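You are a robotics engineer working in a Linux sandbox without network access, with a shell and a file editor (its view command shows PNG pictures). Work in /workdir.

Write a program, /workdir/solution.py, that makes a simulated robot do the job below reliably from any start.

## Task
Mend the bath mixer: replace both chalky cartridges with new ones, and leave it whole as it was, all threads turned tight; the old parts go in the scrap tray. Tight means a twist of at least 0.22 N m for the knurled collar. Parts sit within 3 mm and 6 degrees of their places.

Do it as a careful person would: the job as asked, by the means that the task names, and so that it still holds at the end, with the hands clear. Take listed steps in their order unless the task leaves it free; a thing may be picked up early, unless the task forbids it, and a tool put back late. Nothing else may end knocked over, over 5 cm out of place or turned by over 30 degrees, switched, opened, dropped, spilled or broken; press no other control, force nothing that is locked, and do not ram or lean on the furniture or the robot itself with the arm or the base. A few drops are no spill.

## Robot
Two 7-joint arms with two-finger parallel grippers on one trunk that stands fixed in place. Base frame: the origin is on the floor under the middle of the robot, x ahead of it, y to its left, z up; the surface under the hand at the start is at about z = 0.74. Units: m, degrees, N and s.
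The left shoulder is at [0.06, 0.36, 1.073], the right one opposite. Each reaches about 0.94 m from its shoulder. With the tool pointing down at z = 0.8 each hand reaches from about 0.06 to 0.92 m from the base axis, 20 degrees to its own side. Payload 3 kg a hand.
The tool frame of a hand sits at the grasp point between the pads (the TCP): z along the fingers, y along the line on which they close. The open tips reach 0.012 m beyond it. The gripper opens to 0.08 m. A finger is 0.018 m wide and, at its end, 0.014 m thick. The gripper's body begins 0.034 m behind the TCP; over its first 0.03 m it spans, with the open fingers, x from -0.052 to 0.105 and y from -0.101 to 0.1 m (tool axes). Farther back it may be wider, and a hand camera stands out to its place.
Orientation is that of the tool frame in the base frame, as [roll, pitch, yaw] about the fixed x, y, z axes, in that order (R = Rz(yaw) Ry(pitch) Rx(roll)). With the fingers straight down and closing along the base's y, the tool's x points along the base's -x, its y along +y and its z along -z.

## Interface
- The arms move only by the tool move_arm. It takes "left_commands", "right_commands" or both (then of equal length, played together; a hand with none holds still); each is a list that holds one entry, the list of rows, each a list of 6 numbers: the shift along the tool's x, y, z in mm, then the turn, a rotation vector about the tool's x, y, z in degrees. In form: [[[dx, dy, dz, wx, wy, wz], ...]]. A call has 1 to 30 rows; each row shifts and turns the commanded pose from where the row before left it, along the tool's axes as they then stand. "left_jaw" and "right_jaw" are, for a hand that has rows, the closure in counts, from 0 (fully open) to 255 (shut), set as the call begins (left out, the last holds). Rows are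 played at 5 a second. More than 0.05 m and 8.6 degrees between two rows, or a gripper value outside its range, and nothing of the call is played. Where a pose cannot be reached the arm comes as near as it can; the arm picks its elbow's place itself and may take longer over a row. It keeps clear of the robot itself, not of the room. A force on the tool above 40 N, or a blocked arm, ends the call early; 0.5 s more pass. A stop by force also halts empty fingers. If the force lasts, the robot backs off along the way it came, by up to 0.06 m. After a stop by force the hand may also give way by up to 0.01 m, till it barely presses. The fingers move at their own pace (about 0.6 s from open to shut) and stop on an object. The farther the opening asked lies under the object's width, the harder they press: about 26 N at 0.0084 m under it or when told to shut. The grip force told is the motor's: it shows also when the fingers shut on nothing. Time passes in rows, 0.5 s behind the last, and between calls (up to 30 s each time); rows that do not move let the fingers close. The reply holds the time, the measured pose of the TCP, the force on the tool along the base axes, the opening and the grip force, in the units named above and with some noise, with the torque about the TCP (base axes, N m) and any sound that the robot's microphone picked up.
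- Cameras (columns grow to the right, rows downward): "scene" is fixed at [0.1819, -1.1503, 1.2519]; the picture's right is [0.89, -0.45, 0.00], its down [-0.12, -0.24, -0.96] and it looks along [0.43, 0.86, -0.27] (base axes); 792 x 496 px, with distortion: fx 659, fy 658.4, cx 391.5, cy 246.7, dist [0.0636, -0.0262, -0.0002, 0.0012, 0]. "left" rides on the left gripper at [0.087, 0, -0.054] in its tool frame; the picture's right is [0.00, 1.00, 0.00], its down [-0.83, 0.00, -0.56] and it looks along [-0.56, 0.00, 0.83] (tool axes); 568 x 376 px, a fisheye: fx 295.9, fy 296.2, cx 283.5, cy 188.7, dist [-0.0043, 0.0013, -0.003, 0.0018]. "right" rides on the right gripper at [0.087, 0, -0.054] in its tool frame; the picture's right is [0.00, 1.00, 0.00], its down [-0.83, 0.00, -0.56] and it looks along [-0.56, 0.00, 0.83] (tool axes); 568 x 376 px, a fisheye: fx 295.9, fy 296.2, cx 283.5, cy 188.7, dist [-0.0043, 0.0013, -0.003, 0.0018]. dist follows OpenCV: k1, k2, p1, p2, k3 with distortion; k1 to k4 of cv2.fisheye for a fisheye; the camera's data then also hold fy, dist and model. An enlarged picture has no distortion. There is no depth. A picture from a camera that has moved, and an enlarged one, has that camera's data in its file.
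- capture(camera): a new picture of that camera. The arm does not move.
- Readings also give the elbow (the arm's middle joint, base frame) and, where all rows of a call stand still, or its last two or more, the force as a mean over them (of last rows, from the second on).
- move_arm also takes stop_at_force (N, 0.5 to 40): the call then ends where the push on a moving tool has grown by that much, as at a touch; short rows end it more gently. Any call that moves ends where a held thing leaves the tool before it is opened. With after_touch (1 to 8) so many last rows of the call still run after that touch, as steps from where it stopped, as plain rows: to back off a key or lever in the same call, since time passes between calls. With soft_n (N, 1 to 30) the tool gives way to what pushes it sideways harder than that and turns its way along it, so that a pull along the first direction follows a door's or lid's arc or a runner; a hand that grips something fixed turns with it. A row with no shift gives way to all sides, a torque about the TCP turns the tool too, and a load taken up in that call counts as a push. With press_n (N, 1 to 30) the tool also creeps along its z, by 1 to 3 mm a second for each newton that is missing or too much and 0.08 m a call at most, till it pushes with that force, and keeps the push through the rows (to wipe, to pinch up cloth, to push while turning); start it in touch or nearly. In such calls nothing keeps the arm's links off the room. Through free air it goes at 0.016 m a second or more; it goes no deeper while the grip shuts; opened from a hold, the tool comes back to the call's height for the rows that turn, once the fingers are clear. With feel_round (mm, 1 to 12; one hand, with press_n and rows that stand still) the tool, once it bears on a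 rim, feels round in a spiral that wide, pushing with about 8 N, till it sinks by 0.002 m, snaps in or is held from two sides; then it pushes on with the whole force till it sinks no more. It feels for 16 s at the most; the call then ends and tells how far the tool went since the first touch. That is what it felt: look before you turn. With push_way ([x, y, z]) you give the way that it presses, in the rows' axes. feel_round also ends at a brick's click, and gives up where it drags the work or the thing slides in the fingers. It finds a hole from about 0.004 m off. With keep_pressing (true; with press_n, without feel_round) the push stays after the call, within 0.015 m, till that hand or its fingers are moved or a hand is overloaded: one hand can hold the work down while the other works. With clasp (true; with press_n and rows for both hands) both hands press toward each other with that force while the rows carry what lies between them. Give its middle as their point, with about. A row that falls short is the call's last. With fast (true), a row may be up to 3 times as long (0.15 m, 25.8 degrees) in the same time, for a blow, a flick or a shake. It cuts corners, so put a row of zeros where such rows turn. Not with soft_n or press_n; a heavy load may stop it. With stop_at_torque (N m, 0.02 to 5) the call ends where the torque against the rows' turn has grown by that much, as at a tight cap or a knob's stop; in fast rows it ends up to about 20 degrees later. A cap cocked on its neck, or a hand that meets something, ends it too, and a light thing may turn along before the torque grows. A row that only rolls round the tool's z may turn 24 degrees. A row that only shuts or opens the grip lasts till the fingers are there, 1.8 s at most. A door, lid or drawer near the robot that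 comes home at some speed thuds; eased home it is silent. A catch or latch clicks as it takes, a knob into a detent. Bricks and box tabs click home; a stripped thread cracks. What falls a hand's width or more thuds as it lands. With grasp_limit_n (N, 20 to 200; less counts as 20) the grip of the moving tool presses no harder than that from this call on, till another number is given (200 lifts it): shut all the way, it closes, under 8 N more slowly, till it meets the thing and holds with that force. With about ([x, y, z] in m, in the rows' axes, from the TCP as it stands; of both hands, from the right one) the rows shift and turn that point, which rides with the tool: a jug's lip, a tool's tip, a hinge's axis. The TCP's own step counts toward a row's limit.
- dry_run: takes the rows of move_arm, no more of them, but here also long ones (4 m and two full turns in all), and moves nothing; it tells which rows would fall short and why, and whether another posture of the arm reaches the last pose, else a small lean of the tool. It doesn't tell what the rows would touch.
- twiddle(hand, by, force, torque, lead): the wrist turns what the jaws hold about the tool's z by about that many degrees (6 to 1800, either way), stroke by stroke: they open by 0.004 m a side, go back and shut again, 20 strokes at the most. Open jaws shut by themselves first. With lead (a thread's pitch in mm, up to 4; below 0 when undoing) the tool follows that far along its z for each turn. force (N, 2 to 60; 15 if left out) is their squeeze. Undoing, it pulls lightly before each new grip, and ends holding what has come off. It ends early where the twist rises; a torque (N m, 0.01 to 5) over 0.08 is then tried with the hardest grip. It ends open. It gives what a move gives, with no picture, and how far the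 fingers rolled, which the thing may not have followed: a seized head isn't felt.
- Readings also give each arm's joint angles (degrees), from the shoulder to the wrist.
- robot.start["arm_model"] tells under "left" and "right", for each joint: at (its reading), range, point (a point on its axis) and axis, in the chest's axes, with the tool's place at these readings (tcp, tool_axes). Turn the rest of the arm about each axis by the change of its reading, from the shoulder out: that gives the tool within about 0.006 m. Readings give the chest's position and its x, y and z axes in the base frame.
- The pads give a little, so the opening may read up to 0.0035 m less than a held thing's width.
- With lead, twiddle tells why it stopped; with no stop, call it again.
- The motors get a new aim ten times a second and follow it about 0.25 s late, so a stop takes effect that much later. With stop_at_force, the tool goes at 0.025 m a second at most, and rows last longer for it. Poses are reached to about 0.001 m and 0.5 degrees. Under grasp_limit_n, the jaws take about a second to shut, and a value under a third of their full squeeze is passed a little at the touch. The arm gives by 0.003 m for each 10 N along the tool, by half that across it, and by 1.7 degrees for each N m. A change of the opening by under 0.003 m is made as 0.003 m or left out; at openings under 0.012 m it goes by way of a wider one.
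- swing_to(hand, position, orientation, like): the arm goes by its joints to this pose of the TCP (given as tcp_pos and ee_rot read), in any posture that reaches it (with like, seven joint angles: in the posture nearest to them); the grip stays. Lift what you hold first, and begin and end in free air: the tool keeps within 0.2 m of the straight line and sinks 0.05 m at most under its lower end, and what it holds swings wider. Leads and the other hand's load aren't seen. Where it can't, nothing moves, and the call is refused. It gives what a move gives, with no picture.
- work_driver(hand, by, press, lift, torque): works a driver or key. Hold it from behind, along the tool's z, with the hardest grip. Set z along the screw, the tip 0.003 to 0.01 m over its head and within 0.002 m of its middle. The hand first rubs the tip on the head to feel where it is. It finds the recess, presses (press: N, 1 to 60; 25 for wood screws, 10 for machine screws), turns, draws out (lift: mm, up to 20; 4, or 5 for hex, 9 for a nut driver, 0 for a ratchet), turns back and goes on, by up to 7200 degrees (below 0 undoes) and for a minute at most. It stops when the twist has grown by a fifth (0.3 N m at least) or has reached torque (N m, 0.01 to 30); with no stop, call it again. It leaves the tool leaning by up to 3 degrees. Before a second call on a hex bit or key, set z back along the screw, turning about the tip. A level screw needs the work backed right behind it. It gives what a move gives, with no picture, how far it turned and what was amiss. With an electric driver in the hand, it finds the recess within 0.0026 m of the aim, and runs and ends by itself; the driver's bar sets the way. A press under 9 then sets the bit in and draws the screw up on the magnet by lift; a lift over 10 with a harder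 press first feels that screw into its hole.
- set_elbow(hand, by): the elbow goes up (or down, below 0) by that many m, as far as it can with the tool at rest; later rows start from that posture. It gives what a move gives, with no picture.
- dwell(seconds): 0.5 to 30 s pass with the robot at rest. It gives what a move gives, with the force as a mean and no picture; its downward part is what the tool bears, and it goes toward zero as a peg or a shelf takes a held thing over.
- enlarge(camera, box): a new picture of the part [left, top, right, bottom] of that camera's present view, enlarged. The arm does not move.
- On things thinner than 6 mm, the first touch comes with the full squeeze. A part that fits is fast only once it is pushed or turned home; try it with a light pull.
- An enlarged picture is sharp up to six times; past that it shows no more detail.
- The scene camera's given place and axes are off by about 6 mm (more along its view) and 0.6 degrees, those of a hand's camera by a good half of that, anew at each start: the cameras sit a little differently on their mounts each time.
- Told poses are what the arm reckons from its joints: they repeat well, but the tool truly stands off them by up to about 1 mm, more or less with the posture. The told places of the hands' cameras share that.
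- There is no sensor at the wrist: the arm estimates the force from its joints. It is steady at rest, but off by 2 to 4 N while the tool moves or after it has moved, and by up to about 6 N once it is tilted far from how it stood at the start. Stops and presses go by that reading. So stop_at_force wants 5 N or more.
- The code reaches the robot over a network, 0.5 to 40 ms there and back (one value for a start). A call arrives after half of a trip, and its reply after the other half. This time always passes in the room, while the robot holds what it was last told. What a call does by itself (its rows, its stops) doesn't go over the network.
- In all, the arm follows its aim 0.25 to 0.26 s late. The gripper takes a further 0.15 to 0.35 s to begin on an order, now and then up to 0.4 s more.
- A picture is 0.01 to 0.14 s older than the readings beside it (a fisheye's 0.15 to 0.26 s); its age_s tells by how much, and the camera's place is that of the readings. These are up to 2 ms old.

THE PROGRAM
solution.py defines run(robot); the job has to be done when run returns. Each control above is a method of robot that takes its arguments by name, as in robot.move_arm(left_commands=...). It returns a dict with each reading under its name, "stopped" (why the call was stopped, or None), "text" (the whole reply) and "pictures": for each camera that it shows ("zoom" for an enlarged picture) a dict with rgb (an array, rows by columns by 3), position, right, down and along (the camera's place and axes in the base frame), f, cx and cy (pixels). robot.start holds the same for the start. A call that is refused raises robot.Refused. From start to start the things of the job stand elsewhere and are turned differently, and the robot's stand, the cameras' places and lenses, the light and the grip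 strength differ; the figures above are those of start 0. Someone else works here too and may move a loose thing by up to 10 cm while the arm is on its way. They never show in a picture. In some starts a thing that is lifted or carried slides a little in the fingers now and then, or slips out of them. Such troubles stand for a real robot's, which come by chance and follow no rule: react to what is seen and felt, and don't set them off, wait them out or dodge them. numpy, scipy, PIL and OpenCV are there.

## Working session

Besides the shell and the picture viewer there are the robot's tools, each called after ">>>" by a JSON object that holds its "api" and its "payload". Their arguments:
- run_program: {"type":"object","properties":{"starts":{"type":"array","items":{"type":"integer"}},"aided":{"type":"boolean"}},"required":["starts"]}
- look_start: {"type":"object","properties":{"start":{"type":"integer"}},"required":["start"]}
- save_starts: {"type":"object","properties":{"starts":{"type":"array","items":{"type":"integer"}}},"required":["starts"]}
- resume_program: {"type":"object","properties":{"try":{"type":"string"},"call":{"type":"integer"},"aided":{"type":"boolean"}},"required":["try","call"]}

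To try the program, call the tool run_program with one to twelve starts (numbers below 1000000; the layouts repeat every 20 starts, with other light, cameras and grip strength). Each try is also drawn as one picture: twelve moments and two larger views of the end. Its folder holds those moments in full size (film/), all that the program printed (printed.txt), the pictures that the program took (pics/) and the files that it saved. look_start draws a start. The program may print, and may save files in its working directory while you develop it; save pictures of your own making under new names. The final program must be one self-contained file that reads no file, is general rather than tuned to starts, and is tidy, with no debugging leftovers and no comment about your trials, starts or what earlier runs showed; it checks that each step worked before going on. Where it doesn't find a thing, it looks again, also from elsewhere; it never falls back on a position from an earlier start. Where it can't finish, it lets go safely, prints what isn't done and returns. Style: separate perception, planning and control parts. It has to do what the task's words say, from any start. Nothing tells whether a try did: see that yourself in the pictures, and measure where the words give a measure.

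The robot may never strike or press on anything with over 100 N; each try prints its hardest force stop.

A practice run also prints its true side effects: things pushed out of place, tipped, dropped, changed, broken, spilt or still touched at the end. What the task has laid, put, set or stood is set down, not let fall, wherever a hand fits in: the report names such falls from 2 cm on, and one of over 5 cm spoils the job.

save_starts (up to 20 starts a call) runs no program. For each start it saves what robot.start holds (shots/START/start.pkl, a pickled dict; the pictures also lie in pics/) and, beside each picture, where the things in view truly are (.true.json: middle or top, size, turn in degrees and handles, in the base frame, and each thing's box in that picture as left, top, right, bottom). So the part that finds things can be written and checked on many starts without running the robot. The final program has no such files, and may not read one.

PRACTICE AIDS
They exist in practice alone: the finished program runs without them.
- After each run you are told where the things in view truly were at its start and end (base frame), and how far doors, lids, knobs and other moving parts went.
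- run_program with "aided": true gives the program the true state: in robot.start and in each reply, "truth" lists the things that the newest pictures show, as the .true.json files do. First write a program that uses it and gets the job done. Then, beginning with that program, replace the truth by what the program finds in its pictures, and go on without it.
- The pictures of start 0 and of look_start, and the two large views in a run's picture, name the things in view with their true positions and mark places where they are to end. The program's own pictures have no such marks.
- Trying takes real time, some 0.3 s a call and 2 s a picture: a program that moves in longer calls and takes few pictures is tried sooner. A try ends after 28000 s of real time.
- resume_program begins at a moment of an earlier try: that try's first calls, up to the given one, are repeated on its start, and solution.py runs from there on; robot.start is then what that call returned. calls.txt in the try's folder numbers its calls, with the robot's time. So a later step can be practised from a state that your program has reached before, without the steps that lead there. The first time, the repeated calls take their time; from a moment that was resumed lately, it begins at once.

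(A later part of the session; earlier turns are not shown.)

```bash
            if top > kind.entry:
                self.carry(hand, part, at(kind.entry + 0.006))
            self.sight.check_grip(hand, part, tap)
            if part.tilt > 1:
                self.carry(hand, part, at(kind.entry + 0.006))
            hand.align(miss, 0.4 * MM)
            hand.push(force, height() - kind.rest + 5 * MM, miss)
            if attempt and height() > kind.entry - 4 * MM:
                hand.feel_round()
                hand.push(force, height() - kind.rest + 5 * MM, miss)
            self.feel_for_part(hand)
            if height() < kind.rest + 3 * MM:
                return self.release(hand, part, at(kind.rest), tap)
            self.draw_off(hand, part, tap)
        raise Trouble(f"the {part.name} does not go onto the {tap.name}")

''')
between(J,'        direct = True\n        for _ in range(ATTEMPTS)','    # ---- The steps','''        for _ in range(ATTEMPTS):
            if part.lost:
                self.find_again(part)
            if arrived():
                return
            self.seek([self.world.tray], self.world.tray.middle)
            try:
                if part.holder not in self.hands:
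                    self.pick(self.plan(part, find_goal()), part)
                hand = part.holder
                self.feel_for_part(hand)
                self.sight.check_grip(hand, part)
                if not any((self.hand_over if stage in self.hands else self.put)(hand, part, stage)
                           for stage in self.stages(part, hand, find_goal())):
                    raise Trouble(f"the {hand.side} hand finds no place for the {part.name}")
            except Trouble as trouble:
                print(f"Trying again, as {trouble}.")
        if part.lost or not arrived():
            raise Trouble(f"the {part.name} did not get to its place")

''')
sub(J,'next(self.planner.holds(hand, collar, COLLARS.grasps, hand.reach.easy_yaw, 0), None)','next(self.planner.holds(hand, collar), None)')
sub(J,'ATTEMPTS = 8 ','ATTEMPTS = 10')
sub(P,'@dataclass\nclass Goal','@dataclass(eq=False)\nclass Goal')

D='dev/debug.py'
sub(D,"""_trace(Job,'plan',lambda s,a,r:_log('   ->',_yl(r[0].hand,r[0].tool),r[0].grasp.height,'direct' if r[1] else 'relay'))""",
"""_trace(Job,'plan',lambda s,a,r:_log('   ->',_yl(r.hand,r.tool),r.grasp.height,r.opening))""")
sub(D,"'inspect','regrip')","'inspect','regrip','hand_over')")
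sub(D,'''"chest","t:")) and''','''"chest","t:","stops so far")) and''')
sub(D,"'real',_time.time()-_T0)","'real',_time.time()-_T0,'rss',__import__('resource').getrusage(0).ru_maxrss/1024)")
EOF
python3 /tmp/p2.py && ./build.sh dev && python3 -m pyflakes solution.py 2>/dev/null | head
cat > exp/drops.py <<'EOF'

# forced drops, to practise the recovery
_rng=np.random.default_rng(); _drop={'at':None,'p':0.55}
_close=Job.close_on
def _close_on(self,hold,part):
    _close(self,hold,part); _drop['job']=self
    _drop['at']=_rng.uniform(0.03,0.42) if _rng.random()<_drop['p'] else None
Job.close_on=_close_on
_play=Hand.play
def _p(self,rows,opening=None,**o):
    job=_drop.get('job')
    if job and _drop['at'] is not None and job.world.held_by(self) and opening is None and not o:
        d=np.cumsum([np.linalg.norm(r[:3])*MM for r in rows])
        if d[-1]>_drop['at'] and d[-1]>0.015:
            k=int(np.searchsorted(d,_drop['at'])); _drop['at']=None
            if k: _play(self,rows[:k])
            part=job.world.held_by(self)[0]; _log('DROP',part.name,part.place[:3,3])
            _play(self,rows[k:k+1],self.width+0.006); self.set_jaws(0.0)
            return 'dropped'
        _drop['at']=max(0,_drop['at']-d[-1])
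    return _play(self,rows,opening,**o)
Hand.play=_p
def _tighten(self,tap): tap.tight=True
Job.tighten=_tighten
Tap.bears.__defaults__=(None,)
_bears=Tap.bears
Tap.bears=lambda s,part,highest=None: _bears(s,part,highest or (part.kind.rest+2*MM if part else None))
EOF
cat > /tmp/t1.py <<'EOF'
import sys,time; sys.path.insert(0,'/workdir/dev')
from devlib import *
np.set_printoptions(precision=3,suppress=True)
class R: pass
r=R(); r.start=pickle.load(open('/workdir/shots/8/start.pkl','rb'))
job=Job(r); w=job.world; w.place_mixer(pose([0.68,0.02,0.74])); w.tray.note(pose([0.62,-0.31,0.74]))
w.leaflet=pose([0.81,-0.05,0.74])
job.can_follow=lambda h,p: True
L,Rr=job.hands
for part,tilts in ((w.spares[0],(81,104)),(w.taps[0].collar,(180,90)),(w.taps[0].handle,(180,59,155))):
  for tilt in tilts:
    for pos,yaw in (((0.842,0.262),-49),((0.5,0.1),100)):
      part.note(part.kind.resting(np.array([*pos,0.74]),yaw,tilt)); t=time.time()
      goal=job.planner.on_tap(part,w.taps[0])
      try: h=job.plan(part,goal)
      except Trouble as e: print(part.name,tilt,pos,e); continue
      grip=inverse(h.tool)@part.place
      for i,st in enumerate(job.stages(part,h.hand,goal)):
          o=next(job.onward(h.hand,part,grip,h.grasp.width,st),None)
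          if o is not None: break
      y,l=h.hand.reach.split(h.tool); y2,l2=h.hand.reach.split(o)
      print(part.name,tilt,pos,h.hand.side,'grasp',h.grasp.height,f'yaw {y:.0f} lean {np.linalg.norm(l):.0f} stage',i,o[:3,3],f'yaw {y2:.0f} lean {np.linalg.norm(l2):.0f}',f'{time.time()-t:.1f}s')
  part.lost=True
part=w.taps[0].handle; L.place=tool_pose((0.68,0.095,0.74+0.136+0.02)); L.width=0.03; part.note(pose((0.68,0.095,0.74+0.136)),L); t=time.time()
print(np.array([p[:3,3] for p in job.planner.route(L,tool_pose((0.48,0.18,0.798)))]).T,time.time()-t)
EOF
python3 /tmp/t1.py
```

```text
1941 solution.py
new cartridge 81 (0.842, 0.262) left grasp 0.012 yaw -49 lean 0 stage 2 [0.45  0.    0.843] yaw -89 lean 47 1.3s
new cartridge 81 (0.5, 0.1) left grasp 0.012 yaw -80 lean 6 stage 2 [0.45  0.    0.824] yaw 84 lean 57 4.6s
new cartridge 104 (0.842, 0.262) left grasp 0.012 yaw -49 lean 0 stage 2 [0.45  0.    0.854] yaw -87 lean 52 0.8s
new cartridge 104 (0.5, 0.1) left grasp 0.012 yaw -80 lean 0 stage 2 [0.45  0.    0.835] yaw 87 lean 52 1.8s
hot collar 180 (0.842, 0.262) left grasp 0.013000000000000001 yaw -30 lean 6 stage 2 [0.45  0.    0.892] yaw 6 lean 90 1.6s
hot collar 180 (0.5, 0.1) left grasp 0.013000000000000001 yaw 0 lean 0 stage 2 [0.45  0.    0.884] yaw -135 lean 90 2.7s
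hot collar 90 (0.842, 0.262) left grasp 0.013000000000000001 yaw -49 lean 6 stage 3 [0.483 0.22  0.768] yaw -4 lean 6 9.8s
hot collar 90 (0.5, 0.1) left grasp 0.013000000000000001 yaw -80 lean 0 stage 3 [0.477 0.22  0.768] yaw -5 lean 0 20.0s
hot handle 180 (0.842, 0.262) left grasp 0.02 yaw -49 lean 6 stage 2 [0.45 0.   0.89] yaw -152 lean 87 0.7s
hot handle 180 (0.5, 0.1) left grasp 0.02 yaw 10 lean 0 stage 2 [0.45 0.   0.88] yaw -139 lean 86 1.2s
hot handle 59 (0.842, 0.262) left grasp 0.02 yaw -49 lean 6 stage 3 [0.483 0.22  0.761] yaw -4 lean 6 2.4s
hot handle 59 (0.5, 0.1) left grasp 0.02 yaw -80 lean 12 stage 1 [0.48 0.22 0.76] yaw 0 lean 47 1.5s
hot handle 155 (0.842, 0.262) left grasp 0.02 yaw -49 lean 6 stage 2 [0.45  0.    0.877] yaw -129 lean 79 0.6s
hot handle 155 (0.5, 0.1) left grasp 0.02 yaw -80 lean 0 stage 2 [0.45  0.    0.873] yaw 46 lean 77 1.0s
[[0.68  0.66  0.64  0.62  0.6   0.58  0.56  0.54  0.52  0.5   0.48 ]
 [0.095 0.103 0.112 0.12  0.129 0.138 0.146 0.154 0.163 0.171 0.18 ]
 [0.896 0.896 0.896 0.879 0.842 0.805 0.798 0.798 0.798 0.798 0.798]] 0.0045626163482666016
```

```bash
cd /workdir && ls && wc -l src/*.py && cat build.sh && cat src/00_head.py src/10_geometry.py src/15_shapes.py
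```

```text
build.sh
dev
exp
pics
runs
shots
solution.py
src
src_bak_020
start0
tmp
   26 src/00_head.py
  210 src/10_geometry.py
   91 src/15_shapes.py
  245 src/20_view.py
  441 src/30_world.py
  282 src/40_planning.py
  109 src/50_control.py
  479 src/60_job.py
 1883 total
#!/bin/bash
cd /workdir
if [ "$1" = dev ]; then cat src/*.py dev/debug.py $2 > solution.py; else cat src/*.py > solution.py; fi
python3 -c "import runpy;runpy.run_path('solution.py')" && wc -l solution.py
"""Mend the bath mixer: swap both chalky cartridges for new ones.

Each hand serves the tap on its own side.  It takes off the handle and the collar and parks them on
the table, pulls the old cartridge for the scrap tray, and builds the tap up again round a new one.
What one hand cannot reach, the other passes to it by way of the table.

The file has five parts: geometry, perception, planning, control and the job itself.
Lengths are in metres unless a name or a comment says mm; angles are in degrees.
"""
import functools
import heapq
import itertools
from dataclasses import dataclass

import cv2
import numpy as np
from scipy.optimize import least_squares
from scipy.spatial.transform import Rotation

MM = 0.001
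UP = np.array([0.0, 0.0, 1.0])


class Trouble(Exception):
    """A step did not work out."""


# ======================================================================================================
# Geometry: poses, solids, and the shapes of the things
# ======================================================================================================

def pose(position=(0, 0, 0), rotation=np.eye(3)):
    matrix = np.eye(4)
    matrix[:3, :3], matrix[:3, 3] = rotation, position
    return matrix


def turn(axis, degrees):
    return Rotation.from_euler(axis, degrees, degrees=True).as_matrix()


def apply(matrix, points):
    return np.asarray(points) @ matrix[:3, :3].T + matrix[:3, 3]


def inverse(matrix):
    return pose(-matrix[:3, :3].T @ matrix[:3, 3], matrix[:3, :3].T)


def shifted(matrix, offset):
    return pose(matrix[:3, 3] + offset, matrix[:3, :3])


def lifted(matrix, height):
    return shifted(matrix, UP * height)


def spun(matrix, degrees):
    """The pose turned about its own z axis."""
    return matrix @ pose(rotation=turn("z", degrees))


def swivelled(matrix, point, degrees):
    """The pose turned about the upright line through a point."""
    return pose(point, turn("z", degrees)) @ shifted(matrix, -point)


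def backed(tool, distance):
    """The pose drawn back along its own z axis."""
    return tool @ pose(-UP * distance)


def turn_onto(start, end):
    """The least turn that takes one direction into another."""
    return Rotation.align_vectors([end], [start])[0].as_matrix()


def nudge(step):
    """A small motion, given as three shifts in mm and a rotation vector."""
    return pose(np.asarray(step[:3]) * MM, Rotation.from_rotvec(step[3:], degrees=True).as_matrix())


def unit(vectors):
    return vectors / (np.linalg.norm(vectors, axis=-1, keepdims=True) + 1e-12)


def wrap(degrees, period=360.0):
    return (degrees + period / 2) % period - period / 2


def heading(vector):
    return float(np.degrees(np.arctan2(vector[1], vector[0])))


def angle_between(a, b):
    return float(np.degrees(np.arctan2(np.linalg.norm(np.cross(a, b)), np.dot(a, b))))


def level_distance(a, b):
    return float(np.linalg.norm(np.subtract(a[:2], b[:2])))


def lattice(*axes):
    return np.stack(np.meshgrid(*axes, indexing="ij"), -1).reshape(-1, len(axes))


class Lathe:
    """A solid turned about its z axis.  Outside and bore are lists of (radius, height) in mm."""

    def __init__(self, outside, bore=(), place=np.eye(4), rims=None, flanks=True):
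        self.outside = np.array(outside, float) * MM
        self.bore = np.array(bore, float).reshape(-1, 2) * MM
        self.place, self.flanks = place, flanks
        self.rims = np.vstack([self.outside, self.bore]) if rims is None else np.reshape(rims, (-1, 2)) * MM

    @staticmethod
    def _radius_at(profile, height):
        rising = profile[:, 1] + 1e-7 * np.arange(len(profile))
        return np.interp(height, rising, profile[:, 0], left=-1.0, right=-1.0)

    def contains(self, points, skin):
        local = apply(inverse(self.place), points)
        radius, height = np.hypot(local[..., 0], local[..., 1]), local[..., 2]
        inside = np.ones(radius.shape, bool)
        for level in (height - skin, height + skin):
            inside &= radius < self._radius_at(self.outside, level) - skin
            if len(self.bore):
                inside &= radius > self._radius_at(self.bore, level) + skin
        return inside

    def distance(self, points):
        """Distance to the stack of cylinders that encloses the solid."""
        local = apply(inverse(self.place), points)
        radius, height = np.hypot(local[..., 0], local[..., 1]), local[..., 2]
        nearest = np.full(radius.shape, np.inf)
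        for (r0, h0), (r1, h1) in zip(self.outside, self.outside[1:]):
            if h1 > h0:
                across, along = radius - max(r0, r1), np.maximum(h0 - height, height - h1)
                outside = np.hypot(np.maximum(across, 0), np.maximum(along, 0))
                nearest = np.minimum(nearest, outside + np.minimum(np.maximum(across, along), 0))
        return nearest

    def edges(self, eye, spacing):
        """Points and tangents along the rims, and along the flanks as seen from the eye."""
        points, tangents = [np.zeros((0, 3))], [np.zeros((0, 3))]
        for radius, height in self.rims:
            angles = np.linspace(0, 2 * np.pi, max(8, int(2 * np.pi * radius / spacing)), endpoint=False)
            points.append(np.c_[radius * np.cos(angles), radius * np.sin(angles), np.full(len(angles), height)])
            tangents.append(np.c_[-np.sin(angles), np.cos(angles), np.zeros(len(angles))])
        eye = apply(inverse(self.place), eye)
        for (r0, h0), (r1, h1) in zip(self.outside, self.outside[1:]):
            if not self.flanks or h1 - h0 < 2 * MM:
                continue
            grazing = (r0 + (r1 - r0) / (h1 - h0) * (eye[2] - h0)) / (np.hypot(eye[0], eye[1]) + 1e-9)
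            if abs(grazing) >= 1:
                continue
            count = max(1, int((h1 - h0) / spacing))
            share = ((np.arange(count) + 0.5) / count)[:, None]
            for side in (1, -1):
                angle = np.arctan2(eye[1], eye[0]) + side * np.arccos(grazing)
                low, high = (np.array([r * np.cos(angle), r * np.sin(angle), h]) for r, h in ((r0, h0), (r1, h1)))
                points.append(low + share * (high - low))
                tangents.append(np.tile(unit(high - low), (count, 1)))
        return apply(self.place, np.vstack(points)), np.vstack(tangents) @ self.place[:3, :3].T

    @functools.cache
    def skins(self, spacing):
        """Points on the outside, in one array for each solid."""
        rings = []
        for start, end in zip(self.outside, self.outside[1:]):
            for radius, height in np.linspace(start, end, 2 + int(np.linalg.norm(end - start) / spacing)):
                angles = np.linspace(0, 2 * np.pi, max(8, int(2 * np.pi * radius / spacing)), endpoint=False)
                rings.append(np.c_[radius * np.cos(angles), radius * np.sin(angles), np.full(len(angles), height)])
        return [apply(self.place, np.unique(np.vstack(rings), axis=0))]


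class Box:
    """A box between two corners, given in mm, with its upright edges rounded by `corner` mm."""

    def __init__(self, low, high, place=np.eye(4), corner=0.0):
        low, high = np.array(low) * MM, np.array(high) * MM
        self.half, self.corner = (high - low) / 2, corner * MM
        self.place = place @ pose((low + high) / 2)

    def distance(self, points):
        gap = np.abs(apply(inverse(self.place), points)) - self.half + [self.corner, self.corner, 0]
        across = (np.hypot(np.maximum(gap[..., 0], 0), np.maximum(gap[..., 1], 0))
                  + np.minimum(np.maximum(gap[..., 0], gap[..., 1]), 0) - self.corner)
        along = gap[..., 2]
        return np.hypot(np.maximum(across, 0), np.maximum(along, 0)) + np.minimum(np.maximum(across, along), 0)

    def contains(self, points, skin):
        return self.distance(points) < -skin

    def edges(self, eye, spacing):
        """Points and tangents along the straight edges of the top and the bottom."""
        points, tangents = [], []
        for along, side, level in itertools.product((0, 1), (-1, 1), (-1, 1)):
            length = self.half[along] - self.corner
            line = np.tile(self.half * [side, side, level], (max(2, int(2 * length / spacing)), 1))
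            line[:, along] = np.linspace(-length, length, len(line) + 2)[1:-1]
            points.append(line)
            tangents.append(np.tile(np.eye(3)[along], (len(line), 1)))
        return apply(self.place, np.vstack(points)), np.vstack(tangents) @ self.place[:3, :3].T

    @functools.cache
    def skins(self, spacing):
        grid = lattice(*(np.linspace(-half, half, 2 + int(2 * half / spacing)) for half in self.half))
        return [apply(self.place, grid[np.isclose(np.abs(grid), self.half).any(axis=1)])]


@dataclass
class Body:
    """Solids, or other bodies, at a pose."""
    solids: tuple
    place: np.ndarray

    def contains(self, points, skin):
        local = apply(inverse(self.place), points)
        return np.any([solid.contains(local, skin) for solid in self.solids], axis=0)

    def distance(self, points):
        local = apply(inverse(self.place), points)
        return np.min([solid.distance(local) for solid in self.solids], axis=0)

    def skins(self, spacing):
        return [apply(self.place, skin) for solid in self.solids for skin in solid.skins(spacing)]

    def skin(self, spacing=5 * MM):
        return np.vstack(self.skins(spacing))

    def edges(self, eye, spacing):
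        found = [solid.edges(apply(inverse(self.place), eye), spacing) for solid in self.solids]
        points, tangents = (np.vstack(part) for part in zip(*found))
        return apply(self.place, points), tangents @ self.place[:3, :3].T



def rod(start, end, radius):
    """A round bar between two points, all in mm."""
    along = np.subtract(end, start)
    place = pose(np.array(start) * MM, turn_onto(UP, along))
    return Lathe([(radius, 0), (radius, np.linalg.norm(along))], place=place, rims=[])


# The loose parts have their origin in the middle of their underside.
CARTRIDGE = (Lathe([(9.5, 0), (9.5, 24), (13.5, 24), (13.5, 27.3), (12.9, 27.9), (9, 27.9), (9, 44.9), (8, 45.9),
                    (4, 45.9), (4, 63), (3, 64)],
                   rims=[(9.5, 0), (9.5, 3.5), (13.5, 24), (13.5, 27.3), (9, 27.9), (9, 44.9), (8, 45.9), (4, 45.9),
                         (4, 63), (3, 64)]),)
COLLAR = (Lathe([(19.35, 0), (20.1, 0.75), (20.1, 18), (19.1, 19)],
                [(16.7, 0), (15.5, 1.25), (15.5, 16), (10.6, 16), (9.4, 17.2), (9.4, 18.5), (9.9, 19)],
                rims=[(19.35, 0), (16.7, 0), (15.5, 1.25), (20.1, 0.75), (10.6, 16), (9.4, 17.2), (20.1, 18),
                      (19.1, 19), (9.9, 19)]),)
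HANDLE = (Lathe([(12.5, 0), (12.5, 28.4), (11, 29.9), (11, 32), (9, 33)],
                rims=[(5.65, 0), (12.5, 0), (12.5, 28.4), (11, 29.9), (9, 33)]),
          *(Lathe([(4.5, 11), (6.25, 26.4), (3.6, 28.5)], rims=[(3.6, 28.5)],
                  place=pose(UP * 21.9 * MM, turn("z", angle) @ turn("y", 90))) for angle in (0, 90, 180, 270)))

# The fixtures have their origin on the table.  The mixer's y axis points to the hot tap, its spout along -x.
PILLAR = (Lathe([(28.2, 20), (21.1, 26.1), (21.1, 67.6), (20.1, 68.6), (15.15, 68.6), (15.15, 82.9), (14.1, 84)],
                [(10.2, 60), (10.2, 82.75), (11.45, 84)],
                rims=[(28.2, 20), (21.1, 26.1), (21.2, 59.25), (21.2, 65.25), (20.1, 68.6), (15.15, 82.9), (14.1, 84),
                      (10.2, 82.75), (11.45, 84)]),)
BOARD = (Box((-50, -128, 0), (50, 128, 20)),)
PIPES = (rod((0, -56, 47), (0, 56, 47), 17), rod((-12, 0, 52), (-78, 0, 68), 10.5),
         rod((-76, 0, 69), (-102, 0, 60), 10.5), rod((-100, 0, 64), (-107, 0, 35), 10.5))
TAP_SPACING = 0.150
TRAY = (Box((-60, -65, 0), (60, 65, 25), corner=12),)
TRAY_FLOOR = 4 * MM
BLOCK = (Box((-55, -25, 0), (55, 25, 18)),)
LEAFLET = (Box((0, -210, -1), (298, 210, 0), place=pose(rotation=turn("y", -63))),)
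LEAFLET_STAND = (Box((105, -210, 0), (195, 210, 190)),)
STRAY = (Lathe([(25, 0), (25, 65)]),)

# The hand, in the tool frame; a finger has its pad in the plane y = 0.
FINGER = (Box((-9.5, 0, -10), (9.5, 14, 12)), Box((-10.5, 4, -22), (10.5, 21, -8)), Box((-11, 10, -36), (11, 27, -18)))
PALM = (Box((-25, -102, -60), (25, 102, -34)),)
WRIST = (Box((-33, -103, -135), (33, 103, -55)), Box((-53, -18, -75), (-20, 18, -34)),
         Box((76, -15, -80), (114, 15, -41)), rod((25, 0, -94), (90, 0, -62), 8), rod((0, 0, -100), (0, 0, -320), 55))
JOINT = (Lathe([(0, -75), (38, -65), (65, -38), (75, 0)]),)    # the lower half of a ball round the wrist's middle


def jaws(opening):
    return (*PALM, *(Body(FINGER, spun(np.eye(4), side) @ pose((0, opening / 2, 0))) for side in (0, 180)))


@dataclass(frozen=True)
class Grasp:
    height: float          # of the point on the part's axis that comes between the pads
    width: float           # of the part there
    beyond: float = 0.0    # how far beyond the TCP that point lies


@dataclass(frozen=True, eq=False)
class Kind:
    """What is known of one kind of thing.  Heights are those of its underside."""
    solids: tuple
    height: float
    period: float = 0.0    # it looks the same again after this turn about its axis; 0 if it is round
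    marks: tuple = ()      # solids whose outside shows its colour
    falls: tuple = ()      # the tilts at which it may come to lie
    grasps: tuple = ()     # the first is the one to fit it by
    low_grasps: tuple = () # further ones, for when it lies
    entry: float = 0.0     # the height on a tap at which a narrow fit begins,
    rest: float = 0.0      # the one down to which it is pushed,
    seat: float = 0.0      # and the one at which it belongs
    push: float = 0.0      # in N

    def resting(self, position, yaw=0.0, tilt=0.0):
        """Its pose with its middle straight over that point of a level surface, on which it rests."""
        rotation = turn("z", yaw) @ turn("y", tilt) @ turn("z", self.period / 2 if tilt else 0)
        lowest = Body(self.solids, pose(rotation=rotation)).skin()[:, 2].min()
        return pose(position - rotation[:, 2] * [1, 1, 0] * self.height / 2 - UP * lowest, rotation)


CARTRIDGES = Kind(CARTRIDGE, 64 * MM, marks=(Lathe([(9.6, 6), (9.6, 22)]), Lathe([(9.2, 30), (9.2, 44)])),
                  falls=(81, 90, 104), grasps=(Grasp(42.5 * MM, 18 * MM), Grasp(59.5 * MM, 8 * MM)),
                  low_grasps=(Grasp(12 * MM, 19 * MM),), entry=84 * MM, rest=60 * MM, seat=60 * MM, push=27)
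COLLARS = Kind(COLLAR, 19 * MM, falls=(180, 90), grasps=(Grasp(13 * MM, 40 * MM, 7.5 * MM),),
               entry=90 * MM, rest=77.5 * MM, seat=71.5 * MM, push=7)
HANDLES = Kind(HANDLE, 33 * MM, period=90, marks=(Lathe([(2, 33.2), (7, 33.2)]),),
               falls=(180, 59, 155), grasps=(Grasp(20 * MM, 31 * MM),),
               entry=124 * MM, rest=106 * MM, seat=106 * MM, push=18)
PILLARS = Kind(PILLAR, 84 * MM)
TRAYS = Kind(TRAY, 25 * MM, period=180, marks=(Box((-40, -40, 25.2), (40, 40, 25.4)),))
BLOCKS = Kind(BLOCK, 18 * MM, period=180, marks=(Box((-50, -20, 18.2), (50, 20, 18.4)),))
```

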